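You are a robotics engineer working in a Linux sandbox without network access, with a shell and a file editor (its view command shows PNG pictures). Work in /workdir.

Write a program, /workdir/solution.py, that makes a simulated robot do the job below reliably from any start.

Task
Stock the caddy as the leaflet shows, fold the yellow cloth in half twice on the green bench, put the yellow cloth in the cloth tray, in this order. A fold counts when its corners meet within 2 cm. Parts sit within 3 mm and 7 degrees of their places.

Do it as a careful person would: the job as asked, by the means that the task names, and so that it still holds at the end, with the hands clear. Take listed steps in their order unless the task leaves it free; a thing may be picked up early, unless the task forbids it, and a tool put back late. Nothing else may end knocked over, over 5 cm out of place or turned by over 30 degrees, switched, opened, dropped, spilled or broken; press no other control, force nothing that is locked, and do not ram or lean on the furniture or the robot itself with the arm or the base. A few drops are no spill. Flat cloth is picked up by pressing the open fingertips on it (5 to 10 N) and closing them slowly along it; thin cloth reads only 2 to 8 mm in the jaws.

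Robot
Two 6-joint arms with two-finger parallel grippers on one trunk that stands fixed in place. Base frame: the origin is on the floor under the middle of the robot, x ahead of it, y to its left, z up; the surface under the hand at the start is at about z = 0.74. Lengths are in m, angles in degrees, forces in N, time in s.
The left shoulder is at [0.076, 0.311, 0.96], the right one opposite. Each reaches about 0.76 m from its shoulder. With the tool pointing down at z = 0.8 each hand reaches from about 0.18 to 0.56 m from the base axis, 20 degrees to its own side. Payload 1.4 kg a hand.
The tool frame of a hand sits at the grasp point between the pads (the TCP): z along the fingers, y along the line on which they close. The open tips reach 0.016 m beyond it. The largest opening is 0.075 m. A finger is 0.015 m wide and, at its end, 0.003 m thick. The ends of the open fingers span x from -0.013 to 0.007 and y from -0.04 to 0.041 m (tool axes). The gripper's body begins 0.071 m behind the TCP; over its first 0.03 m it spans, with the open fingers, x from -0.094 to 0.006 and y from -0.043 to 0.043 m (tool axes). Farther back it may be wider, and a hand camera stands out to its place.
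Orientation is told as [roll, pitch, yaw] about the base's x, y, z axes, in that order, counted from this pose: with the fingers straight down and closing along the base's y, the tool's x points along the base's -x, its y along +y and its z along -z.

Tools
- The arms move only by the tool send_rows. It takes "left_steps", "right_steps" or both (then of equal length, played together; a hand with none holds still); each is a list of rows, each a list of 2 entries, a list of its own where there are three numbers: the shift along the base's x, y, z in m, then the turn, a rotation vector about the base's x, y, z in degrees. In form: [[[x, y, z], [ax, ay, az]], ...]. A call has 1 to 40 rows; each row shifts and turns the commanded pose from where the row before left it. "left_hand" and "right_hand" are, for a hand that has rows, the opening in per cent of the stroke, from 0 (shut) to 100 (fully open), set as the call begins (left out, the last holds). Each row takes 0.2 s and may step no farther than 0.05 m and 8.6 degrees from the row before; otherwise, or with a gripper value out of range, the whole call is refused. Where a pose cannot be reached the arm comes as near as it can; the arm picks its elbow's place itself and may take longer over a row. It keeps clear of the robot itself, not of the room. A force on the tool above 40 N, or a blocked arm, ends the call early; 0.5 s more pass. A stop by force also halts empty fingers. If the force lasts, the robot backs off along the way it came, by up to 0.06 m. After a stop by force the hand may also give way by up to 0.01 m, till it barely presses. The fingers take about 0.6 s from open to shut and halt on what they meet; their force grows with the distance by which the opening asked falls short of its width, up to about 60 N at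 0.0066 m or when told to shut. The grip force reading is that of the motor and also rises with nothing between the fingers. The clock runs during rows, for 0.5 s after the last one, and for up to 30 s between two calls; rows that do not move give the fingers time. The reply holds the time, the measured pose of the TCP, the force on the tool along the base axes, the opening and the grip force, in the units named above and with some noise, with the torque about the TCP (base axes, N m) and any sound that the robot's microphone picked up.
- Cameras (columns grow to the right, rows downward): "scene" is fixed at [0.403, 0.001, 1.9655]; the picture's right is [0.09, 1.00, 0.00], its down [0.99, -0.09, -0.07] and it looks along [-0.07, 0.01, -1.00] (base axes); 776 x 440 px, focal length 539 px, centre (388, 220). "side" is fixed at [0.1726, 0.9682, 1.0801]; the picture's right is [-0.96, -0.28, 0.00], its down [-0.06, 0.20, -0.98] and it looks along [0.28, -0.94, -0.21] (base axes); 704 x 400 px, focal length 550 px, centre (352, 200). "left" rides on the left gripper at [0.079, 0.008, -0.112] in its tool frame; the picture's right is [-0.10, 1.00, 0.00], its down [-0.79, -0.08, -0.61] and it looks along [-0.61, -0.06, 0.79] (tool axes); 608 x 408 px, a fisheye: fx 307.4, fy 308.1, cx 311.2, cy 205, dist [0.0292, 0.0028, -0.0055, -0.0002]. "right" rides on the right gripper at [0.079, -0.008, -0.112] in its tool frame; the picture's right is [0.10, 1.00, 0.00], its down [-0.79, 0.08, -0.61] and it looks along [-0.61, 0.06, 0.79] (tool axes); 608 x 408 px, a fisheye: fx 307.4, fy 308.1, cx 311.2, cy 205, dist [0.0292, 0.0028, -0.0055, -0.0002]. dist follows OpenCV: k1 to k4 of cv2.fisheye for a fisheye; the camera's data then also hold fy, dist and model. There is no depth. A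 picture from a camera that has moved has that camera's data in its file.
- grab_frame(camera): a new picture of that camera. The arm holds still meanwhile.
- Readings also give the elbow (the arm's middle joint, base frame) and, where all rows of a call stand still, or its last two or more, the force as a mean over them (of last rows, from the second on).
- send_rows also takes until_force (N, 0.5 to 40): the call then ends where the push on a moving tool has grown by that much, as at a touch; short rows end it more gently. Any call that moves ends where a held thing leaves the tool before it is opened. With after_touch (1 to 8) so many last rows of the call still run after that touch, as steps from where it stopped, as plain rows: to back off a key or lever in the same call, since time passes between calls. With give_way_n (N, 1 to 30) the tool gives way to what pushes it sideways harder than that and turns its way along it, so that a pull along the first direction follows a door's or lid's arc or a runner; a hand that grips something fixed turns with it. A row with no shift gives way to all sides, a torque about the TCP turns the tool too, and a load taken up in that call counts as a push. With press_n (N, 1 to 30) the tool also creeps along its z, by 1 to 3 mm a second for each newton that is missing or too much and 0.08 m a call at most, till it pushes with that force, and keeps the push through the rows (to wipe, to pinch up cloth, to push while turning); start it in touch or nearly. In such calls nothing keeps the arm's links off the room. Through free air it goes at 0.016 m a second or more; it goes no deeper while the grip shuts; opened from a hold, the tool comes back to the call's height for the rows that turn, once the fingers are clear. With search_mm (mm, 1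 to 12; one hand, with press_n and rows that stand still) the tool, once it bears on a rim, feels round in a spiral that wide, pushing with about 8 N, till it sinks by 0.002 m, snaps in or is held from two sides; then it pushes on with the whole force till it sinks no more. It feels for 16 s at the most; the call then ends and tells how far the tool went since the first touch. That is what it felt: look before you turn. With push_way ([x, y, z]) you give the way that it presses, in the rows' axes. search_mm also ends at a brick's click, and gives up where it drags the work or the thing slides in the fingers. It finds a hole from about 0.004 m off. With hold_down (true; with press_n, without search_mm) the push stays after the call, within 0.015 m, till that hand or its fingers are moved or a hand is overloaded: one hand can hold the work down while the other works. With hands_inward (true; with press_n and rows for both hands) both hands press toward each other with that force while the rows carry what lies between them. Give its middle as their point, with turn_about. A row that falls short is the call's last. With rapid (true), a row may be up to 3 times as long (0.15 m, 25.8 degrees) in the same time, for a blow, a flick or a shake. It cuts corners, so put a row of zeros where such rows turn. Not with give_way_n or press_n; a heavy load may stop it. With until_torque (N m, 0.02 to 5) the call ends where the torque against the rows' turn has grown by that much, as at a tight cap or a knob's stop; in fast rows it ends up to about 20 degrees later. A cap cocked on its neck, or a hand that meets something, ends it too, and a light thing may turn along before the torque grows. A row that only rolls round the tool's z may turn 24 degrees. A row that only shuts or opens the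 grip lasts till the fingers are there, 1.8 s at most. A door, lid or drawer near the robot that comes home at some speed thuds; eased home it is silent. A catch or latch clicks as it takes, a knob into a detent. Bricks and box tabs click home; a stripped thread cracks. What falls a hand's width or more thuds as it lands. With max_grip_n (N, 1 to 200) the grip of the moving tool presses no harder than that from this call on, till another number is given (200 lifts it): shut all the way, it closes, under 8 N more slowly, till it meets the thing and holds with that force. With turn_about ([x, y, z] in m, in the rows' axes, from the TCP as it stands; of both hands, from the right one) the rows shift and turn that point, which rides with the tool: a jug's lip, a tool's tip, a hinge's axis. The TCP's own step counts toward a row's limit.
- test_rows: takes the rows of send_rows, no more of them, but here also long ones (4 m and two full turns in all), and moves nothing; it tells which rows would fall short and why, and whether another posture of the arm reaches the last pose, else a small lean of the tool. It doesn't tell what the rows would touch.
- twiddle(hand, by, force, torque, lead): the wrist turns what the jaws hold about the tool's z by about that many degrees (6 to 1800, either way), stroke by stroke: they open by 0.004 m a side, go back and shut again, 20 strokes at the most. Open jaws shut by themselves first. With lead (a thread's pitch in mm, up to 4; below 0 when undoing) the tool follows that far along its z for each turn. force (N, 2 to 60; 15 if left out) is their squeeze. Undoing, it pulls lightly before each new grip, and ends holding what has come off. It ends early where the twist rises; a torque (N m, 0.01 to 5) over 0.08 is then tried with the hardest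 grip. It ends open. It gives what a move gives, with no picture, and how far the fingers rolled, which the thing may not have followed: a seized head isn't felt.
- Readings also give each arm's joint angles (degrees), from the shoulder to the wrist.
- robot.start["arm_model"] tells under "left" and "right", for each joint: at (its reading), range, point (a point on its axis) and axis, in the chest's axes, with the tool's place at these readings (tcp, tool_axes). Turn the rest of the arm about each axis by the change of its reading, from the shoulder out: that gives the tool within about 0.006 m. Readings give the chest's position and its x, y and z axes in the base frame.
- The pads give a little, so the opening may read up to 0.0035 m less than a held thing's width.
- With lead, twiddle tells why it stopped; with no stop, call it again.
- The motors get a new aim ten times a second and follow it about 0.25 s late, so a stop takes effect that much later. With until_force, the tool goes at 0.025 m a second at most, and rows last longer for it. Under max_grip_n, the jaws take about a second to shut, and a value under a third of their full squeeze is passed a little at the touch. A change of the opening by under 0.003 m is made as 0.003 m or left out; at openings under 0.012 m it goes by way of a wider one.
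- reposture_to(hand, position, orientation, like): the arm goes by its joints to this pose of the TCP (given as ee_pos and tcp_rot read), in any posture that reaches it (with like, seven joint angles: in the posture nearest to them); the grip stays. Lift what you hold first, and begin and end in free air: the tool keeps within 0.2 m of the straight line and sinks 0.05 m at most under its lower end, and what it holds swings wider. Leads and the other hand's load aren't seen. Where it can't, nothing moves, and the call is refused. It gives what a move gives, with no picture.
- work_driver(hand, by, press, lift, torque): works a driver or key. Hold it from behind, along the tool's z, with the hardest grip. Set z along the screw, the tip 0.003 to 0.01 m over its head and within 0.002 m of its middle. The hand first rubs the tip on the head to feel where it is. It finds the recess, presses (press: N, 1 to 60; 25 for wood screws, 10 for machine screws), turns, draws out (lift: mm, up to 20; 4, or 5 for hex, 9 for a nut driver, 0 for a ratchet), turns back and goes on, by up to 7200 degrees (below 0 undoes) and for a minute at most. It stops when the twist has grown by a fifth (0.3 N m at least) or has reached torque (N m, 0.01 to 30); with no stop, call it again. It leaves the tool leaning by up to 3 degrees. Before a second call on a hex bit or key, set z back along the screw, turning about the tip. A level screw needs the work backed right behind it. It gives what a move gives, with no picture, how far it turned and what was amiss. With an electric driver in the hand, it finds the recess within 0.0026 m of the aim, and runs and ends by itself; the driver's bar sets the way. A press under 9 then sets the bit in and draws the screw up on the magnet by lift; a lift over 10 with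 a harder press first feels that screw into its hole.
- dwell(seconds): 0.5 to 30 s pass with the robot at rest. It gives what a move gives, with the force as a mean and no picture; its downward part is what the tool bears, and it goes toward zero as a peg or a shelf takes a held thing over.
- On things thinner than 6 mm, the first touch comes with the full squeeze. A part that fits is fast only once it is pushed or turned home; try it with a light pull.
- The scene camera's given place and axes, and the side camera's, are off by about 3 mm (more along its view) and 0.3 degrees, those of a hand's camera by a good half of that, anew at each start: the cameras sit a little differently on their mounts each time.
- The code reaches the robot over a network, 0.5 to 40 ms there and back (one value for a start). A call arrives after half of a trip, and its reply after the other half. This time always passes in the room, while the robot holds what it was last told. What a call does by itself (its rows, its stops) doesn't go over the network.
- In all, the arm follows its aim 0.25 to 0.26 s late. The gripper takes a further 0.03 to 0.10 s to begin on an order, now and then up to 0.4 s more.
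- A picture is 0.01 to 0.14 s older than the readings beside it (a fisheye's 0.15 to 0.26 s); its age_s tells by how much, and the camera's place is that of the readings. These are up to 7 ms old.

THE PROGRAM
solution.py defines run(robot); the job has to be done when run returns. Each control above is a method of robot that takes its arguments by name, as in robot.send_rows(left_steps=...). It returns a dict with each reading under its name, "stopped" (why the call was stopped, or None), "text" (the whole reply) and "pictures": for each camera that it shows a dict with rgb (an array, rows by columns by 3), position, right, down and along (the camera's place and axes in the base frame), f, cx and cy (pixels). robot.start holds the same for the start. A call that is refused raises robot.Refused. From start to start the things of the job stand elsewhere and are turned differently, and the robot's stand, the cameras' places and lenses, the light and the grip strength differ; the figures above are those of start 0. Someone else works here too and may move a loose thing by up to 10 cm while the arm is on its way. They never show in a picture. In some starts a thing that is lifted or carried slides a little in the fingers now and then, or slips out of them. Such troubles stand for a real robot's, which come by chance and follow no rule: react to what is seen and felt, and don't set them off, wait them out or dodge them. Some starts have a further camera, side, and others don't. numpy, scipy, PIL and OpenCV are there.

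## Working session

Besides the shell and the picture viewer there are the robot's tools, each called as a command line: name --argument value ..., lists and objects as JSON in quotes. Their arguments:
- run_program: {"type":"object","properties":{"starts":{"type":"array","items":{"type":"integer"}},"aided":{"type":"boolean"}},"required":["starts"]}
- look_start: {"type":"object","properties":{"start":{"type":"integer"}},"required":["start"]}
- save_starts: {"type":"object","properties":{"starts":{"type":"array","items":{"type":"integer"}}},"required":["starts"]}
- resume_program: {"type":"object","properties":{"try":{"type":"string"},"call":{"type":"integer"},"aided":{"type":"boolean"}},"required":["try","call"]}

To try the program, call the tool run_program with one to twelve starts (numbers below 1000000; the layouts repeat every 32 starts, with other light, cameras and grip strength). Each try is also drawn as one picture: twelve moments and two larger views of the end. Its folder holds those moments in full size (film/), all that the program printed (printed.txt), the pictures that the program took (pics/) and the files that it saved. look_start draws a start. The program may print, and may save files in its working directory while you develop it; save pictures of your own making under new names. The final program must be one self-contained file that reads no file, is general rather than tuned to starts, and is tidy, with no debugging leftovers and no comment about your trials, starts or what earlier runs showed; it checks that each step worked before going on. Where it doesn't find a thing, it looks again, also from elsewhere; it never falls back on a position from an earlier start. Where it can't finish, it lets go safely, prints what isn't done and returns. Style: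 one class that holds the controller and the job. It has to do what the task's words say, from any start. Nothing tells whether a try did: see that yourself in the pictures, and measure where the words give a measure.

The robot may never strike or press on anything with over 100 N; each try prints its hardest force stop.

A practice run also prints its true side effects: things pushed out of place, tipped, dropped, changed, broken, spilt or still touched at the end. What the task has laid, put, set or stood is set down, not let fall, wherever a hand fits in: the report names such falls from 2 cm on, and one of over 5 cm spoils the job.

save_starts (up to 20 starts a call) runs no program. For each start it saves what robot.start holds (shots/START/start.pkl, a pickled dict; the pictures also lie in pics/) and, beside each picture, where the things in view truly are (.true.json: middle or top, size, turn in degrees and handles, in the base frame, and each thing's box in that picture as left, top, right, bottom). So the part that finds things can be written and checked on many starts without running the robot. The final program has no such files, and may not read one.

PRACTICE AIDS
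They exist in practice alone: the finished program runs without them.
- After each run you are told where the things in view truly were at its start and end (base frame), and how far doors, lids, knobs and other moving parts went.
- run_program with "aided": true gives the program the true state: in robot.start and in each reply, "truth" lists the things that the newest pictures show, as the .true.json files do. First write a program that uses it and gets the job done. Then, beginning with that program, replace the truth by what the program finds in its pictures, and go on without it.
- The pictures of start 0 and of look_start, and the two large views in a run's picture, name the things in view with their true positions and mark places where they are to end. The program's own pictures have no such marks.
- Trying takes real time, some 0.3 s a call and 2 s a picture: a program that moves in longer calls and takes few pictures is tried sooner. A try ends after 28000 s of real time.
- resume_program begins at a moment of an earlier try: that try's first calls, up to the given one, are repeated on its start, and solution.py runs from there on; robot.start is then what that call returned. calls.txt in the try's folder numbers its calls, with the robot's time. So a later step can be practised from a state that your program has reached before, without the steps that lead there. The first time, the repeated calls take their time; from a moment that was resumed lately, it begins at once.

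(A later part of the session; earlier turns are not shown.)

run_program --starts '[7,39,29,61,3,35,26,58,10,42,19,51]' --aided true

```text
start 7: the program ran to its end; ended at 193 s after 103 calls; force stops 0; side effects: none; picture: runs/028_start7/film.png
truly, at the start (base frame, m): caddy middle [0.574, 0.314, 0.757], turned 98.0 degrees; blue tissue pack middle [0.458, 0.481, 0.775], turned 38.0 degrees; red air blower middle [0.371, 0.548, 0.797], turned 51.0 degrees; dropper bottle middle [0.38, 0.383, 0.787], turned 57.0 degrees; purple inspection torch middle [0.302, 0.396, 0.775], turned -173.0 degrees; swab tube middle [0.286, 0.45, 0.779], turned 27.0 degrees; finger cot jar middle [0.385, 0.454, 0.77], turned -137.0 degrees; yellow cloth middle [0.488, 0.025, 0.742], its own corners [[0.329, 0.161, 0.741], [0.353, -0.134, 0.741], [0.646, -0.095, 0.741], [0.625, 0.171, 0.741]], 95% lying open; green bench top [0.63, 0.05, 0.74], turned 90.0 degrees; cloth tray top [0.421, -0.315, 0.744], turned 101.0 degrees; cloth tray middle [0.421, -0.315, 0.751], turned -79.0 degrees
truly, at the end (base frame, m): caddy middle [0.574, 0.314, 0.757], turned 98.0 degrees; blue tissue pack middle [0.458, 0.481, 0.775], turned 38.0 degrees; red air blower middle [0.371, 0.548, 0.797], turned 51.0 degrees; dropper bottle middle [0.38, 0.383, 0.787], turned 57.0 degrees; purple inspection torch middle [0.302, 0.396, 0.775], turned -173.0 degrees; swab tube middle [0.286, 0.45, 0.779], turned 27.0 degrees; finger cot jar middle [0.385, 0.454, 0.77], turned -137.0 degrees; yellow cloth middle [0.427, -0.346, 0.748], its own corners [[0.471, -0.26, 0.745], [0.468, -0.28, 0.75], [0.497, -0.276, 0.747], [0.499, -0.25, 0.745]], 31% lying open; green bench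 top [0.63, 0.05, 0.74], turned 90.0 degrees; cloth tray top [0.421, -0.315, 0.744], turned 101.0 degrees; cloth tray middle [0.421, -0.315, 0.751], turned -79.0 degrees
F1 [29, 3, 1] [26, 2, 2]
F1 [24, -26, 5] [9, -22, 2]
FOLD2 [[5, -8, -2], [9, -16, 3], [3, 14, 0], [-18, 11, -2]] 39
TRAY [[-13, 6, -2], [-16, -14, 3], [13, -10, 0], [15, 16, -2]] 43

start 39: the program ran to its end; ended at 204 s after 103 calls; force stops 0; side effects: none; picture: runs/028_start39/film.png
truly, at the start (base frame, m): caddy middle [0.574, 0.314, 0.757], turned 98.0 degrees; blue tissue pack middle [0.458, 0.481, 0.775], turned 38.0 degrees; red air blower middle [0.371, 0.548, 0.797], turned 51.0 degrees; dropper bottle middle [0.38, 0.383, 0.787], turned 57.0 degrees; purple inspection torch middle [0.302, 0.396, 0.775], turned -173.0 degrees; swab tube middle [0.286, 0.45, 0.779], turned 27.0 degrees; finger cot jar middle [0.385, 0.454, 0.77], turned -137.0 degrees; yellow cloth middle [0.488, 0.025, 0.742], its own corners [[0.329, 0.161, 0.741], [0.353, -0.134, 0.741], [0.646, -0.095, 0.741], [0.625, 0.171, 0.741]], 95% lying open; green bench top [0.63, 0.05, 0.74], turned 90.0 degrees; cloth tray top [0.421, -0.315, 0.744], turned 101.0 degrees; cloth tray middle [0.421, -0.315, 0.751], turned -79.0 degrees
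truly, at the end (base frame, m): caddy middle [0.574, 0.314, 0.757], turned 98.0 degrees; blue tissue pack middle [0.458, 0.481, 0.775], turned 38.0 degrees; red air blower middle [0.371, 0.548, 0.797], turned 51.0 degrees; dropper bottle middle [0.38, 0.383, 0.787], turned 57.0 degrees; purple inspection torch middle [0.302, 0.396, 0.775], turned -173.0 degrees; swab tube middle [0.286, 0.45, 0.779], turned 27.0 degrees; finger cot jar middle [0.385, 0.454, 0.77], turned -137.0 degrees; yellow cloth middle [0.421, -0.342, 0.748], its own corners [[0.458, -0.264, 0.745], [0.486, -0.283, 0.748], [0.513, -0.286, 0.745], [0.491, -0.252, 0.745]], 29% lying open; green bench top [0.63, 0.05, 0.74], turned 90.0 degrees; cloth tray top [0.421, -0.315, 0.744], turned 101.0 degrees; cloth tray middle [0.421, -0.315, 0.751], turned -79.0 degrees
F1 [28, 3, 1] [22, 3, 2]
F1 [20, -26, 12] [9, -20, 2]
FOLD2 [[33, -33, -1], [-1, 1, 3], [-7, 27, -1], [-26, 4, -1]] 72
TRAY [[-29, 7, -1], [-1, -12, 2], [26, -15, -1], [4, 19, -1]] 59

start 29: the program ran to its end; ended at 196 s after 104 calls; force stops 0; side effects: none; picture: runs/028_start29/film.png
truly, at the start (base frame, m): caddy middle [0.534, 0.373, 0.757], turned -53.0 degrees; blue tissue pack middle [0.345, 0.459, 0.775], turned 62.0 degrees; red air blower middle [0.509, 0.14, 0.797], turned 52.0 degrees; dropper bottle middle [0.343, 0.284, 0.787], turned 119.0 degrees; purple inspection torch middle [0.33, 0.197, 0.775], turned -144.0 degrees; swab tube middle [0.423, 0.214, 0.779], turned 150.0 degrees; finger cot jar middle [0.249, 0.204, 0.77], turned 116.0 degrees; yellow cloth middle [0.425, -0.063, 0.742], its own corners [[0.256, 0.06, 0.741], [0.303, -0.232, 0.741], [0.592, -0.171, 0.741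], [0.551, 0.093, 0.741]], 95% lying open; green bench top [0.63, -0.05, 0.74], turned 90.0 degrees; cloth tray top [0.536, -0.376, 0.744], turned 111.0 degrees; red grating case middle [0.4, 0.91, 0.749], turned -98.0 degrees
truly, at the end (base frame, m): caddy middle [0.534, 0.373, 0.757], turned -53.0 degrees; blue tissue pack middle [0.345, 0.459, 0.775], turned 62.0 degrees; red air blower middle [0.509, 0.14, 0.797], turned 52.0 degrees; dropper bottle middle [0.343, 0.284, 0.787], turned 119.0 degrees; purple inspection torch middle [0.33, 0.197, 0.775], turned -144.0 degrees; swab tube middle [0.423, 0.214, 0.779], turned 150.0 degrees; finger cot jar middle [0.249, 0.204, 0.77], turned 116.0 degrees; yellow cloth middle [0.578, -0.381, 0.751], its own corners [[0.487, -0.351, 0.745], [0.505, -0.351, 0.749], [0.499, -0.32, 0.745], [0.463, -0.351, 0.745]], 28% lying open; green bench top [0.63, -0.05, 0.74], turned 90.0 degrees; cloth tray top [0.536, -0.376, 0.744], turned 111.0 degrees; cloth tray middle [0.536, -0.376, 0.751], turned -69.0 degrees
F1 [21, -2, 1] [26, -2, 1]
F1 [12, -16, -3] [4, -16, 1]
FOLD2 [[-7, -24, -1], [10, 4, 2], [4, 35, -1], [-7, -14, -1]] 60
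TRAY [[-2, -8, -1], [16, -8, 3], [10, 23, -1], [-26, -8, -1]] 48

start 61: the program ran to its end; ended at 172 s after 90 calls; force stops 1, the hardest at 40 N; side effects: ck cloth is still touched; picture: runs/028_start61/film.png
truly, at the start (base frame, m): caddy middle [0.534, 0.373, 0.757], turned -53.0 degrees; blue tissue pack middle [0.345, 0.459, 0.775], turned 62.0 degrees; red air blower middle [0.509, 0.14, 0.797], turned 52.0 degrees; dropper bottle middle [0.343, 0.284, 0.787], turned 119.0 degrees; purple inspection torch middle [0.33, 0.197, 0.775], turned -144.0 degrees; swab tube middle [0.423, 0.214, 0.779], turned 150.0 degrees; finger cot jar middle [0.249, 0.204, 0.77], turned 116.0 degrees; yellow cloth middle [0.425, -0.063, 0.742], its own corners [[0.256, 0.06, 0.741], [0.303, -0.232, 0.741], [0.592, -0.171, 0.741], [0.551, 0.093, 0.741]], 95% lying open; green bench top [0.63, -0.05, 0.74], turned 90.0 degrees; cloth tray top [0.536, -0.376, 0.744], turned 111.0 degrees; cloth tray middle [0.536, -0.376, 0.751], turned -69.0 degrees
truly, at the end (base frame, m): caddy middle [0.534, 0.373, 0.757], turned -53.0 degrees; blue tissue pack middle [0.345, 0.459, 0.775], turned 62.0 degrees; red air blower middle [0.509, 0.14, 0.797], turned 52.0 degrees; dropper bottle middle [0.343, 0.284, 0.787], turned 119.0 degrees; purple inspection torch middle [0.33, 0.197, 0.775], turned -144.0 degrees; swab tube middle [0.423, 0.214, 0.779], turned 150.0 degrees; finger cot jar middle [0.249, 0.204, 0.77], turned 116.0 degrees; yellow cloth middle [0.447, -0.041, 0.745], its own corners [[0.363, 0.021, 0.741], [0.382, -0.015, 0.744], [0.378, 0.012, 0.744], [0.355, 0.043, 0.741]], 30% lying open; green bench top [0.63, -0.05, 0.74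], turned 90.0 degrees; cloth tray top [0.536, -0.376, 0.744], turned 111.0 degrees; cloth tray middle [0.536, -0.376, 0.751], turned -69.0 degrees; caddy leaflet middle [0.772, 0.23, 0.873], turned -93.0 degrees
F1 [19, -2, 1] [24, 1, 1]
F1 [19, -12, 9] [5, -22, 2]
FOLD2 [[-6, 6, -2], [12, -30, 2], [8, -3, 1], [-14, 28, -2]] 64
EXC RuntimeError('stopped in row 4 (right hand): the force on the tool passed its limit at 40 N (the readings are from after the stop); the commanded pose is now the measured one')

start 3: the program ran to its end; ended at 217 s after 109 calls; force stops 0; side effects: none; picture: runs/028_start3/film.png
truly, at the start (base frame, m): caddy middle [0.551, 0.327, 0.757], turned 92.0 degrees; blue tissue pack middle [0.369, 0.578, 0.775], turned -3.0 degrees; red air blower middle [0.496, 0.544, 0.797], turned -48.0 degrees; dropper bottle middle [0.377, 0.332, 0.787], turned 12.0 degrees; purple inspection torch middle [0.445, 0.308, 0.775], turned 104.0 degrees; swab tube middle [0.417, 0.39, 0.779], turned 87.0 degrees; finger cot jar middle [0.325, 0.434, 0.77], turned 38.0 degrees; yellow cloth middle [0.471, 0.031, 0.742], its own corners [[0.326, 0.181, 0.741], [0.321, -0.115, 0.741], [0.617, -0.104, 0.741], [0.622, 0.163, 0.741]], 95% lying open; green bench top [0.68, 0.05, 0.74], turned 90.0 degrees; cloth tray top [0.537, -0.242, 0.744], turned 102.0 degrees; cloth tray middle [0.537, -0.242, 0.751], turned -78.0 degrees
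truly, at the end (base frame, m): caddy middle [0.551, 0.327, 0.757], turned 92.0 degrees; blue tissue pack middle [0.369, 0.578, 0.775], turned -3.0 degrees; red air blower middle [0.496, 0.544, 0.797], turned -48.0 degrees; dropper bottle middle [0.377, 0.332, 0.787], turned 12.0 degrees; purple inspection torch middle [0.445, 0.308, 0.775], turned 104.0 degrees; swab tube middle [0.417, 0.39, 0.779], turned 87.0 degrees; finger cot jar middle [0.325, 0.434, 0.77], turned 38.0 degrees; yellow cloth middle [0.507, -0.246, 0.749], its own corners [[0.559, -0.151, 0.745], [0.586, -0.191, 0.745], [0.516, -0.154, 0.757], [0.508, -0.135, 0.767]], 31% lying open; green bench top [0.68, 0.05, 0.74], turned 90.0 degrees; cloth tray top [0.537, -0.242, 0.744], turned 102.0 degrees
F1 [-6, 0, 0] [-7, -1, 0]
F1 [-3, 2, 0] [0, 8, 0]
FOLD2 [[-23, 12, -4], [22, 46, -4], [-15, -35, 11], [15, -22, -4]] 90
TRAY [[17, 7, -8], [44, -33, -8], [-26, 4, 4], [-34, 23, 14]] 99

start 35: the program ran to its end; ended at 198 s after 97 calls; force stops 1, the hardest at 40 N; side effects: ck cloth is still touched; picture: runs/028_start35/film.png
truly, at the start (base frame, m): caddy middle [0.551, 0.327, 0.757], turned 92.0 degrees; blue tissue pack middle [0.369, 0.579, 0.775], turned -3.0 degrees; red air blower middle [0.496, 0.544, 0.797], turned -48.0 degrees; dropper bottle middle [0.377, 0.333, 0.787], turned 12.0 degrees; purple inspection torch middle [0.444, 0.308, 0.775], turned 104.0 degrees; swab tube middle [0.417, 0.39, 0.779], turned 87.0 degrees; finger cot jar middle [0.325, 0.434, 0.77], turned 38.0 degrees; yellow cloth middle [0.471, 0.031, 0.742], its own corners [[0.326, 0.182, 0.741], [0.321, -0.114, 0.741], [0.617, -0.104, 0.741], [0.622, 0.163, 0.741]],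 95% lying open; green bench top [0.68, 0.05, 0.74], turned 90.0 degrees; cloth tray top [0.537, -0.241, 0.744], turned 102.0 degrees; cloth tray middle [0.537, -0.241, 0.751], turned -78.0 degrees
truly, at the end (base frame, m): caddy middle [0.551, 0.327, 0.757], turned 92.0 degrees; blue tissue pack middle [0.369, 0.579, 0.775], turned -3.0 degrees; red air blower middle [0.496, 0.544, 0.797], turned -48.0 degrees; dropper bottle middle [0.377, 0.333, 0.787], turned 12.0 degrees; purple inspection torch middle [0.444, 0.308, 0.775], turned 104.0 degrees; swab tube middle [0.417, 0.39, 0.779], turned 87.0 degrees; finger cot jar middle [0.325, 0.434, 0.77], turned 38.0 degrees; yellow cloth middle [0.444, -0.025, 0.751], its own corners [[0.366, -0.013, 0.741], [0.39, 0.053, 0.741], [0.356, -0.028, 0.748], [0.341, -0.001, 0.747]], 24% lying open; green bench top [0.68, 0.05, 0.74], turned 90.0 degrees; cloth tray top [0.537, -0.241, 0.744], turned 102.0 degrees; cloth tray middle [0.537, -0.241, 0.751], turned -78.0 degrees
F1 [16, 33, 0] [-44, 26, 0]
F1 [49, 19, -3] [19, 55, 0]
FOLD2 [[4, -16, -3], [28, 47, -3], [-12, -32, 3], [-20, 0, 3]] 89
EXC RuntimeError('stopped in row 5 (right hand): the force on the tool passed its limit at 40 N (the readings are from after the stop); the commanded pose is now the measured one')

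start 26: the program ran to its end; ended at 118 s after 56 calls; force stops 0; side effects: ck cloth is still touched; picture: runs/028_start26/film.png
truly, at the start (base frame, m): caddy middle [0.504, 0.213, 0.757], turned -114.0 degrees; blue tissue pack middle [0.373, 0.302, 0.775], turned 168.0 degrees; red air blower middle [0.433, 0.499, 0.797], turned -83.0 degrees; dropper bottle middle [0.304, 0.25, 0.787], turned 143.0 degrees; purple inspection torch middle [0.32, 0.43, 0.775], turned -65.0 degrees; swab tube middle [0.527, 0.37, 0.779], turned -106.0 degrees; finger cot jar middle [0.291, 0.146, 0.77], turned -176.0 degrees; yellow cloth middle [0.488, -0.074, 0.742], its own corners [[0.318, 0.048, 0.741], [0.367, -0.244, 0.741], [0.655, -0.181, 0.741], [0.613, 0.083, 0.741]], 95% lying open; green bench top [0.63, -0.05, 0.74], turned 90.0 degrees; cloth tray top [0.424, -0.403, 0.744], turned 93.0 degrees; caddy leaflet middle [0.73, 0.203, 0.873], turned -88.0 degrees
truly, at the end (base frame, m): caddy middle [0.451, 0.23, 0.757], turned -114.0 degrees; blue tissue pack middle [0.373, 0.302, 0.775], turned 168.0 degrees; red air blower middle [0.433, 0.499, 0.797], turned -83.0 degrees; dropper bottle middle [0.304, 0.25, 0.787], turned 143.0 degrees; purple inspection torch middle [0.32, 0.43, 0.775], turned -65.0 degrees; swab tube middle [0.527, 0.37, 0.779], turned -106.0 degrees; finger cot jar middle [0.291, 0.146, 0.77], turned -176.0 degrees; yellow cloth middle [0.403, -0.068, 0.747], its own corners [[0.463, 0.035, 0.759], [0.253, -0.107, 0.742], [0.245, -0.088, 0.741], [0.461, 0.052, 0.746]], 40% lying open; green bench top [0.63, -0.05, 0.74], turned 90.0 degrees; cloth tray top [0.424, -0.403, 0.744], turned 93.0 degrees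; cloth tray middle [0.424, -0.403, 0.751], turned -87.0 degrees; caddy leaflet middle [0.73, 0.203, 0.873], turned -88.0 degrees
F1 [9, -7, 1] [24, -7, 0]
EXC RuntimeError("right hand out of reach, approached as far as the arm can: row 14 (row 14: the arm would meet the robot's body; short by 0.005 m and 1.0 degrees)")

start 58: the program ran to its end; ended at 106 s after 50 calls; force stops 0; side effects: ck cloth is still touched; picture: runs/028_start58/film.png
truly, at the start (base frame, m): caddy middle [0.504, 0.213, 0.757], turned -114.0 degrees; blue tissue pack middle [0.373, 0.302, 0.775], turned 168.0 degrees; red air blower middle [0.433, 0.5, 0.797], turned -83.0 degrees; dropper bottle middle [0.304, 0.25, 0.787], turned 143.0 degrees; purple inspection torch middle [0.319, 0.43, 0.775], turned -65.0 degrees; swab tube middle [0.527, 0.371, 0.779], turned -106.0 degrees; finger cot jar middle [0.291, 0.146, 0.77], turned -176.0 degrees; yellow cloth middle [0.488, -0.074, 0.742], its own corners [[0.318, 0.048, 0.741], [0.367, -0.244, 0.741], [0.655, -0.18, 0.741], [0.612, 0.083, 0.741]], 95% lying open; green bench top [0.63, -0.05, 0.74], turned 90.0 degrees; cloth tray top [0.424, -0.403, 0.744], turned 93.0 degrees; caddy leaflet middle [0.73, 0.203, 0.873], turned -88.0 degrees
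truly, at the end (base frame, m): caddy middle [0.504, 0.213, 0.757], turned -114.0 degrees; blue tissue pack middle [0.373, 0.302, 0.775], turned 168.0 degrees; red air blower middle [0.433, 0.5, 0.797], turned -83.0 degrees; dropper bottle middle [0.304, 0.25, 0.787], turned 143.0 degrees; purple inspection torch middle [0.319, 0.43, 0.775], turned -65.0 degrees; swab tube middle [0.527, 0.371, 0.779], turned -106.0 degrees; finger cot jar middle [0.291, 0.146, 0.77], turned -176.0 degrees; yellow cloth middle [0.394, -0.05, 0.746], its own corners [[0.494, 0.057, 0.754], [0.243, -0.07, 0.743], [0.235, -0.07, 0.741], [0.485, 0.069, 0.745]], 40% lying open; green bench top [0.63, -0.05, 0.74], turned 90.0 degrees; cloth tray top [0.424, -0.403, 0.744], turned 93.0 degrees; caddy leaflet middle [0.73, 0.203, 0.873], turned -88.0 degrees; cloth tray middle [0.424, -0.403, 0.751], turned -87.0 degrees
F1 [12, 4, 1] [4, 5, 2]
EXC RuntimeError("right hand out of reach, approached as far as the arm can: row 23 (row 23: the arm would meet the robot's body; short by 0.006 m and 1.0 degrees)")

start 10: the program ran to its end; ended at 234 s after 110 calls; force stops 0; side effects: none; picture: runs/028_start10/film.png
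truly, at the start (base frame, m): caddy middle [0.67, 0.238, 0.757], turned 75.0 degrees; blue tissue pack middle [0.498, 0.405, 0.775], turned -140.0 degrees; red air blower middle [0.507, 0.227, 0.797], turned 137.0 degrees; dropper bottle middle [0.409, 0.38, 0.787], turned 135.0 degrees; purple inspection torch middle [0.526, 0.155, 0.775], turned -29.0 degrees; swab tube middle [0.462, 0.164, 0.779], turned -123.0 degrees; finger cot jar middle [0.405, 0.234, 0.77], turned 8.0 degrees; yellow cloth middle [0.601, -0.083, 0.742], its own corners [[0.459, 0.07, 0.741], [0.449, -0.226, 0.741], [0.744, -0.221, 0.741], [0.754, 0.046, 0.741]], 94% lying open; green bench top [0.73, -0.05, 0.74], turned 90.0 degrees; cloth tray top [0.573, -0.418, 0.744], turned 97.0 degrees
truly, at the end (base frame, m): caddy middle [0.67, 0.238, 0.757], turned 75.0 degrees; blue tissue pack middle [0.498, 0.405, 0.775], turned -140.0 degrees; red air blower middle [0.507, 0.227, 0.797], turned 137.0 degrees; dropper bottle middle [0.409, 0.38, 0.787], turned 135.0 degrees; purple inspection torch middle [0.526, 0.155, 0.775], turned -29.0 degrees; swab tube middle [0.462, 0.164, 0.779], turned -123.0 degrees; finger cot jar middle [0.405, 0.234, 0.77], turned 8.0 degrees; yellow cloth middle [0.582, -0.45, 0.751], its own corners [[0.623, -0.358, 0.745], [0.616, -0.404, 0.75], [0.647, -0.402, 0.748], [0.647, -0.334, 0.745]], 32% lying open; green bench top [0.73, -0.05, 0.74], turned 90.0 degrees; cloth tray top [0.573, -0.418, 0.744], turned 97.0 degrees; cloth tray middle [0.573, -0.418, 0.751], turned -83.0 degrees
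F1 [25, -1, 1] [26, -2, 2]
F1 [22, -19, 1] [1, -24, 2]
FOLD2 [[-14, -5, -2], [13, -29, 5], [22, 4, 0], [-22, 31, -2]] 70
TRAY [[-10, 16, -2], [-17, -30, 3], [14, -28, 1], [14, 40, -2]] 77

start 42: the program ran to its end; ended at 232 s after 111 calls; force stops 0; side effects: none; picture: runs/028_start42/film.png
truly, at the start (base frame, m): caddy middle [0.67, 0.238, 0.757], turned 75.0 degrees; blue tissue pack middle [0.497, 0.405, 0.775], turned -139.0 degrees; red air blower middle [0.507, 0.227, 0.797], turned 137.0 degrees; dropper bottle middle [0.408, 0.38, 0.787], turned 135.0 degrees; purple inspection torch middle [0.526, 0.155, 0.775], turned -29.0 degrees; swab tube middle [0.462, 0.164, 0.779], turned -123.0 degrees; finger cot jar middle [0.405, 0.234, 0.77], turned 8.0 degrees; yellow cloth middle [0.601, -0.083, 0.742], its own corners [[0.459, 0.07, 0.741], [0.449, -0.225, 0.741], [0.744, -0.22, 0.741], [0.754, 0.046, 0.741]], 94% lying open; green bench top [0.73, -0.05, 0.74], turned 90.0 degrees; cloth tray top [0.573, -0.418, 0.744], turned 97.0 degrees
truly, at the end (base frame, m): caddy middle [0.67, 0.238, 0.757], turned 75.0 degrees; blue tissue pack middle [0.497, 0.405, 0.775], turned -139.0 degrees; red air blower middle [0.507, 0.227, 0.797], turned 137.0 degrees; dropper bottle middle [0.408, 0.38, 0.787], turned 135.0 degrees; purple inspection torch middle [0.526, 0.155, 0.775], turned -29.0 degrees; swab tube middle [0.462, 0.164, 0.779], turned -123.0 degrees; finger cot jar middle [0.405, 0.234, 0.77], turned 8.0 degrees; yellow cloth middle [0.577, -0.447, 0.749], its own corners [[0.645, -0.362, 0.745], [0.589, -0.371, 0.749], [0.648, -0.396, 0.749], [0.629, -0.335, 0.745]], 30% lying open; green bench top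 [0.73, -0.05, 0.74], turned 90.0 degrees; cloth tray top [0.573, -0.418, 0.744], turned 97.0 degrees; cloth tray middle [0.573, -0.418, 0.751], turned -83.0 degrees
F1 [-8, -12, 2] [17, -12, 0]
F1 [-11, -5, 3] [-10, -17, 0]
FOLD2 [[-8, 15, -6], [-9, -36, 14], [28, 22, 0], [-10, 0, -6]] 70
TRAY [[17, 4, -2], [-39, -5, 2], [20, -30, 2], [1, 31, -2]] 64

start 19: the program ran to its end; ended at 228 s after 110 calls; force stops 0; side effects: none; picture: runs/028_start19/film.png
truly, at the start (base frame, m): caddy middle [0.698, 0.357, 0.757], turned -88.0 degrees; blue tissue pack middle [0.523, 0.41, 0.775], turned -113.0 degrees; red air blower middle [0.421, 0.367, 0.797], turned 42.0 degrees; dropper bottle middle [0.451, 0.275, 0.787], turned -1.0 degrees; purple inspection torch middle [0.411, 0.49, 0.775], turned 164.0 degrees; swab tube middle [0.499, 0.317, 0.779], turned 59.0 degrees; finger cot jar middle [0.585, 0.281, 0.77], turned 53.0 degrees; yellow cloth middle [0.593, 0.027, 0.742], its own corners [[0.424, 0.15, 0.741], [0.471, -0.142, 0.741], [0.76, -0.081, 0.741], [0.718, 0.183, 0.741]], 95% lying open; green bench top [0.73, 0.05, 0.74], turned 90.0 degrees; cloth tray top [0.532, -0.316, 0.744], turned 75.0 degrees
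truly, at the end (base frame, m): caddy middle [0.698, 0.357, 0.757], turned -88.0 degrees; blue tissue pack middle [0.523, 0.41, 0.775], turned -113.0 degrees; red air blower middle [0.421, 0.367, 0.797], turned 42.0 degrees; dropper bottle middle [0.451, 0.275, 0.787], turned -1.0 degrees; purple inspection torch middle [0.411, 0.49, 0.775], turned 164.0 degrees; swab tube middle [0.499, 0.317, 0.779], turned 59.0 degrees; finger cot jar middle [0.585, 0.281, 0.77], turned 53.0 degrees; yellow cloth middle [0.523, -0.322, 0.748], its own corners [[0.615, -0.254, 0.745], [0.544, -0.288, 0.749], [0.603, -0.281, 0.749], [0.608, -0.227, 0.745]], 31% lying open; green bench top [0.73, 0.05, 0.74], turned 90.0 degrees; cloth tray top [0.532, -0.316, 0.744], turned 75.0 degrees; cloth tray middle [0.532, -0.316, 0.751], turned -105.0 degrees
F1 [-12, -15, 2] [22, -15, 0]
F1 [-11, -2, 3] [-11, -23, 0]
FOLD2 [[-11, 13, -3], [5, -16, 3], [15, 13, 4], [-10, -11, -3]] 35
TRAY [[22, 8, -2], [-48, -26, 2], [10, -18, 2], [16, 36, -2]] 89

start 51: the program ran to its end; ended at 234 s after 110 calls; force stops 0; side effects: none; picture: runs/028_start51/film.png
truly, at the start (base frame, m): caddy middle [0.698, 0.357, 0.757], turned -88.0 degrees; blue tissue pack middle [0.523, 0.41, 0.775], turned -113.0 degrees; red air blower middle [0.421, 0.367, 0.797], turned 42.0 degrees; dropper bottle middle [0.451, 0.275, 0.787], turned -1.0 degrees; purple inspection torch middle [0.411, 0.49, 0.775], turned 164.0 degrees; swab tube middle [0.499, 0.317, 0.779], turned 59.0 degrees; finger cot jar middle [0.585, 0.281, 0.77], turned 53.0 degrees; yellow cloth middle [0.593, 0.027, 0.742], its own corners [[0.424, 0.15, 0.741], [0.471, -0.142, 0.741], [0.76, -0.081,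 0.741], [0.718, 0.183, 0.741]], 95% lying open; green bench top [0.73, 0.05, 0.74], turned 90.0 degrees; cloth tray top [0.532, -0.316, 0.744], turned 75.0 degrees; cloth tray middle [0.532, -0.316, 0.751], turned -105.0 degrees
truly, at the end (base frame, m): caddy middle [0.698, 0.357, 0.757], turned -88.0 degrees; blue tissue pack middle [0.523, 0.41, 0.775], turned -113.0 degrees; red air blower middle [0.421, 0.367, 0.797], turned 42.0 degrees; dropper bottle middle [0.451, 0.275, 0.787], turned -1.0 degrees; purple inspection torch middle [0.411, 0.49, 0.775], turned 164.0 degrees; swab tube middle [0.499, 0.317, 0.779], turned 59.0 degrees; finger cot jar middle [0.585, 0.281, 0.77], turned 53.0 degrees; yellow cloth middle [0.507, -0.332, 0.75], its own corners [[0.59, -0.264, 0.745], [0.58, -0.285, 0.749], [0.573, -0.275, 0.748], [0.582, -0.256, 0.747]], 26% lying open; green bench top [0.73, 0.05, 0.74], turned 90.0 degrees; cloth tray top [0.532, -0.316, 0.744], turned 75.0 degrees; cloth tray middle [0.532, -0.316, 0.751], turned -105.0 degrees
F1 [-3, 3, 2] [-10, 2, 0]
F1 [5, 4, 2] [2, 6, 0]
FOLD2 [[-4, 6, -2], [16, 4, 3], [3, -4, 1], [-14, -6, -1]] 32
TRAY [[9, 6, -2], [-1, -15, 2], [-8, -5, 1], [1, 14, 0]] 29
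```

```bash
cd /workdir/dev; cat > sm.sh <<'E'
#!/bin/bash
r=$1; pat=$2; shift; shift
for s in "$@"; do echo == $s; grep -E "$pat" /workdir/runs/0${r}_start$s/log.txt | sed 's/CLOTH //; s/, /,/g; s/  */ /g; s/^\[\([0-9]*\) [0-9]*\]/\1/' | cut -c1-${W:-230}; done
E
./sm.sh 28 "VAR|CLOTH|PINCH|PLAN|HERE|SLIDE|SIGHT" 7 51 | head -120
```

```text
== 7
4 start [[329,161,741],[353,-134,741],[646,-95,741],[625,171,741]] top 0.765
VAR {'w': (0.045,0.045,0.045),'f': (7,7,10),'g': (7.5,7.5,25),'at': 0.074}
10 SIGHT scene 8 [ 350.5 -137.3] [647.5 -97.3] [628.2 168.2] [327.4 160.8]
12 SIGHT right 5 [ 350.1 -137.1] [647.5 -97.8] [627.7 167.9] [327.5 161.4]
14 SIGHT right 5 [ 350.8 -136.2] [647.9 -95.4] [628.4 168.1] [328.6 162.2]
16 SIGHT scene 8 [ 351. -136.5] [647.9 -96.4] [628.5 168.9] [327.8 161.6]
16 survey [[329,161,741],[353,-134,741],[646,-95,741],[625,171,741]] top 0.765
16 HERE 3.2 [488.8 24.4] 4 [300.9 282.5]
16 PLAN 3.2 -1 [491.8 -15.5] [15,15]
20 SIGHT left 5 [ 350.7 -136.4] [647.7 -96.3] [628. 168.8] [326.8 160.9]
21 SIGHT right 5 [ 350.9 -136.1] [647.8 -96.2] [628. 169.] [326.9 161. ]
23 SIGHT left 4 [ 350.9 -136.1] [647.9 -96.2] [628.2 169.2] [327. 160.8]
24 SIGHT right 5 [ 351.1 -135.9] [648. -96.1] [628.2 169.3] [327. 160.9]
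26 SIGHT left 4 [ 351.1 -135.9] [648.1 -96.1] [628.1 169.3] [327.2 160.7]
27 SIGHT right 4 [ 351.2 -135.7] [648. -96.] [628.2 169.4] [327.2 160.8]
29 touch [[330,162,741],[353,-134,741],[645,-96,741],[625,171,741]] l [471,152,743] roll -0.7 d [-140,-140,154,155] r [490,-105,742] roll 0.9 d [139,139,-155,-156] top 0.765
31 PINCH left soft 2.5 firm 2.5 [-4. 1. 11.] right soft 2.3 firm 2.3 [-1.8 0.1 9.8]
32 pinched [[361,170,741],[375,-130,741],[634,-113,741],[611,185,741]] l [473,152,742] roll -0.6 d [-110,-121,138,141] r [493,-104,742] roll 0.3 d [109,119,-140,-141] top 0.764
36 lifted [[301,126,794],[320,-172,779],[322,-172,751],[310,121,753]] top 0.913
39 laid [[380,136,743],[383,-163,743],[357,-165,741],[350,134,742]] top 0.766
43 SIGHT scene 8 [ 516. -161.6] [508.7 135.3] [347.2 135.3] [ 353.6 -166.1]
43 survey [[379,136,743],[383,-163,743],[357,-165,741],[350,133,742]] top 0.751
43 HERE inf [431.4 -13.7] 91 [301.4 161.9]
43 SLIDE 4.2 [400. -20.] 10
50 SIGHT scene 8 [ 298.1 -158.3] [573.1 -53.5] [516.8 93.6] [243.1 -7.7]
50 survey [[520,68,746],[255,-30,743],[246,-8,741],[496,94,741]] top 0.752
50 HERE 3.8 [407.5 -31.6] 20 [291.9 158.9]
50 PLAN 3.8 -1 [463.8 -10.7] [35,35]
54 SIGHT left 8 [ 298.3 -158.2] [570.5 -51. ] [517.8 91.4] [243.3 -9.7]
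55 SIGHT right 8 [ 298.9 -156.3] [569.2 -52. ] [518. 92.1] [243.5 -9.2]
57 SIGHT left 8 [ 299.2 -156.6] [568.3 -50.5] [518.9 90.6] [243.5 -9.7]
58 SIGHT right 8 [ 299.3 -155. ] [567.3 -51.9] [519.2 91.2] [243.4 -9.7]
60 SIGHT left 7 [ 298.9 -155.3] [570.5 -49.4] [515.2 88. ] [243.2 -9.9]
61 SIGHT right 6 [ 301.1 -152.7] [569.4 -50.2] [516.1 88.7] [242.4 -10.2]
63 touch [[520,68,746],[255,-30,743],[246,-8,741],[496,94,741]] l [376,27,743] roll -0.3 d [150,-133,-134,136] r [418,-94,743] roll 0.9 d [-152,131,132,-138] top 0.752
65 PINCH left soft 2.8 firm 2.8 [-2.2 2.8 10.5] right soft 3.7 firm 2.8 [-0.9 -1.3 11.4]
67 pinched [[516,59,743],[271,-31,743],[263,-4,741],[499,89,741]] l [377,23,743] roll -0.1 d [143,-118,-117,137] r [420,-91,742] roll 0.4 d [-141,120,118,-135] top 0.766
72 lifted [[287,-34,758],[271,-38,786],[266,-12,783],[275,-3,758]] top 0.918
75 laid [[331,-4,741],[335,-12,746],[330,18,743],[309,16,741]] top 0.768
80 SIGHT scene 8 [507.2 -89.5] [454.2 63.2] [303.2 13.7] [ 367. -142.4]
80 FOLD2 [[330,-4,741],[334,-12,746],[328,18,743],[307,15,741]] top 0.761
80 PLAN3 6.9 (0,0,0,-99)
83 SIGHT right 7 [508.1 -88.8] [456.7 63.9] [306.5 13.6] [ 368. -142.7]
85 SIGHT right 8 [506.7 -89.1] [456.3 63.6] [306.9 13. ] [ 366.9 -143.5]
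87 SIGHT right 6 [505.4 -88.4] [456.8 63.2] [306.9 13.1] [ 365.9 -143.8]
89 touch [[330,-4,741],[334,-12,746],[328,18,743],[307,15,741]] r [468,-30,745] roll 7.0 d [119,119,114,134] top 0.761
91 PINCH right soft 4.8 firm 4.1 [ 0.1 -0.3 10.8]
92 pinched [[341,-3,741],[352,-9,747],[341,18,743],[318,16,741]] r [472,-28,744] roll 5.9 d [113,105,106,128] top 0.77
94 lifted [[338,-4,741],[348,-10,746],[338,17,743],[315,15,741]] top 0.819
97 over [[476,-229,745],[473,-248,750],[501,-246,748],[504,-221,745]] top 0.832
99 laid [[471,-260,745],[469,-280,750],[498,-277,747],[499,-251,745]] top 0.782
103 TRAY [[471,-260,745],[468,-280,750],[497,-276,747],[499,-250,745]] top 0.762
== 51
4 start [[424,150,741],[471,-142,741],[760,-81,741],[718,183,741]] top 0.765
VAR {'w': (0.05,0.072,0.045),'f': (10,14,10),'g': (25,7.5,25)}
10 SIGHT scene 8 [ 464.9 -147. ] [758.6 -79.1] [714.5 184.7] [414.4 149.9]
12 SIGHT right 6 [ 464.2 -146.3] [758. -79.2] [714. 183.4] [414.6 152. ]
14 SIGHT right 5 [ 465. -145.3] [758.2 -76.4] [714.3 183.6] [415.6 152. ]
16 SIGHT scene 8 [ 465.1 -145.7] [758.7 -78.3] [714.7 185.5] [414.5 151.1]
16 survey [[424,150,741],[471,-142,741],[760,-81,741],[718,183,741]] top 0.765
16 HERE inf [588.3 28.1] 10 [302.2 284.3]
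16 SLIDE 3.7 [480. 0.] 0
23 SIGHT scene 8 [ 338.9 -151.2] [ 637.9 -148.5] [641.8 147.7] [341.5 151.3]
23 survey [[349,150,741],[347,-146,741],[637,-149,741],[644,146,741]] top 0.746
23 HERE 3.4 [490. -0.2] -1 [300.3 299.3]
23 PLAN 3.4 -1 [489.8 -20.2] [15,15]
27 SIGHT left 4 [ 338.3 -151.4] [ 637.6 -148.5] [639. 146.8] [340.6 150. ]
28 SIGHT right 4 [ 338.6 -148.8] [ 636.7 -147.5] [639.2 147.4] [340.9 150.7]
30 SIGHT left 4 [ 338.6 -148.9] [ 636.7 -147.5] [638.7 147.3] [340.7 150.2]
31 SIGHT right 4 [ 339. -148.2] [ 636.6 -147.1] [638.9 147.7] [340.9 150.5]
33 SIGHT left 4 [ 338.9 -148.2] [ 636.6 -147.1] [638.4 147.5] [340.7 150.2]
34 SIGHT right 4 [ 339.5 -147.8] [ 636.6 -146.4] [638.7 147.9] [340.9 150.4]
36 touch [[349,150,741],[347,-146,741],[637,-149,741],[644,146,741]] l [483,136,742] roll -0.8 d [-134,-135,155,161] r [481,-135,743] roll 0.7 d [133,134,-156,-162] top 0.746
38 PINCH left soft 2.3 firm 2.1 [ 2.7 -1. 12.8] right soft 8.2 firm 2.5 [ 0.5 -0.8 13.9]
39 pinched [[365,150,741],[369,-150,741],[598,-161,741],[632,137,741]] l [489,134,741] roll 0.4 d [-124,-118,111,143] r [482,-135,743] roll 0.5 d [118,113,-116,-149] top 0.76
43 lifted [[312,125,763],[309,-170,785],[323,-175,788],[317,123,761]] top 0.915
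46 laid [[366,121,743],[389,-177,741],[400,-179,741],[368,119,741]] top 0.765
51 SIGHT scene 8 [ 514.3 -167.8] [508.5 130.6] [355.5 122.3] [ 379. -181.8]
51 survey [[365,121,743],[387,-177,741],[397,-179,741],[368,118,741]] top 0.768
51 HERE inf [439.3 -24.2] 94 [305.1 144.5]
51 SLIDE 6.6 [480. -20.] 0
58 SIGHT scene 8 [ 353.3 -122.9] [635.7 -62.1] [598.5 66.2] [312.2 11.1]
58 survey [[572,68,743],[329,13,741],[327,7,741],[567,64,741]] top 0.765
58 HERE 5.3 [468.2 -28.2] 11 [291.6 136.2]
58 PLAN 5.3 -1 [497.7 -22.5] [35,35]
62 SIGHT left 7 [ 352.8 -128.4] [635.3 -59.5] [595.3 65.8] [314.7 9.9]
63 SIGHT right 8 [ 352. -121.2] [638.8 -60. ] [589.7 65.9] [316.3 10.7]
65 SIGHT left 8 [ 351.8 -121.5] [638.4 -59.1] [589.6 66.2] [316.8 9.6]
66 SIGHT right 6 [ 350.8 -121.8] [640. -58.6] [588. 66.] [317.5 9.9]
68 SIGHT left 7 [ 350.8 -122.1] [639.3 -57.6] [588. 64.9] [317.8 9.5]
69 SIGHT right 6 [ 350.5 -121.8] [637.6 -58.1] [589. 64.9] [317.9 9.7]
71 touch [[573,69,743],[330,14,741],[328,9,741],[567,65,741]] l [445,27,742] roll -1.1 d [134,-115,-118,128] r [467,-82,744] roll 0.8 d [-135,115,118,-128] top 0.765
73 PINCH left soft 4.4 firm 3.6 [-0.8 2.3 16.3] right soft 12.8 firm 5.0 [ 2.2 0. 17.6]
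75 pinched [[594,58,743],[374,32,742],[362,21,741],[590,59,741]] l [449,24,741] roll -0.3 d [148,-72,-86,145] r [472,-79,743] roll 0.1 d [-147,74,88,-143] top 0.773
80 lifted [[344,12,764],[317,11,814],[323,4,793],[324,3,769]] top 0.929
83 laid [[384,36,741],[409,36,745],[392,27,744],[374,25,742]] top 0.779
87 SIGHT scene 8 [535.5 -96. ] [506.2 47.9] [361.1 35.4] [ 384.2 -117.3]
87 FOLD2 [[382,35,741],[402,34,746],[389,25,744],[372,24,742]] top 0.782
87 PLAN3 12.8 (3,0,20,-111)
90 SIGHT right 7 [532.6 -95.4] [508.2 49.2] [362.8 33.8] [ 384.6 -116.7]
92 SIGHT right 7 [530.7 -95.2] [509.8 50.5] [363.6 33.4] [ 384.7 -116.3]
94 SIGHT right 6 [528.6 -94.9] [510.4 50.7] [364.8 33.5] [ 384. -116.2]
96 touch [[382,35,741],[402,34,746],[389,25,744],[372,24,742]] r [515,-79,749] roll 6.9 d [114,95,109,126] top 0.782
98 PINCH right soft 4.0 firm 3.6 [ 4.4 0.6 14.8]
99 pinched [[383,24,741],[403,23,746],[392,13,744],[375,11,742]] r [517,-75,749] roll 6.1 d [118,99,111,127] top 0.781
101 lifted [[381,25,741],[400,24,745],[390,14,744],[373,13,742]] top 0.815
104 over [[627,-251,745],[616,-271,749],[609,-260,748],[619,-243,747]] top 0.825
106 laid [[590,-264,745],[580,-284,749],[573,-274,748],[582,-256,747]] top 0.781
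110 TRAY [[590,-264,745],[580,-285,749],[573,-275,748],[582,-256,747]] top 0.777
```

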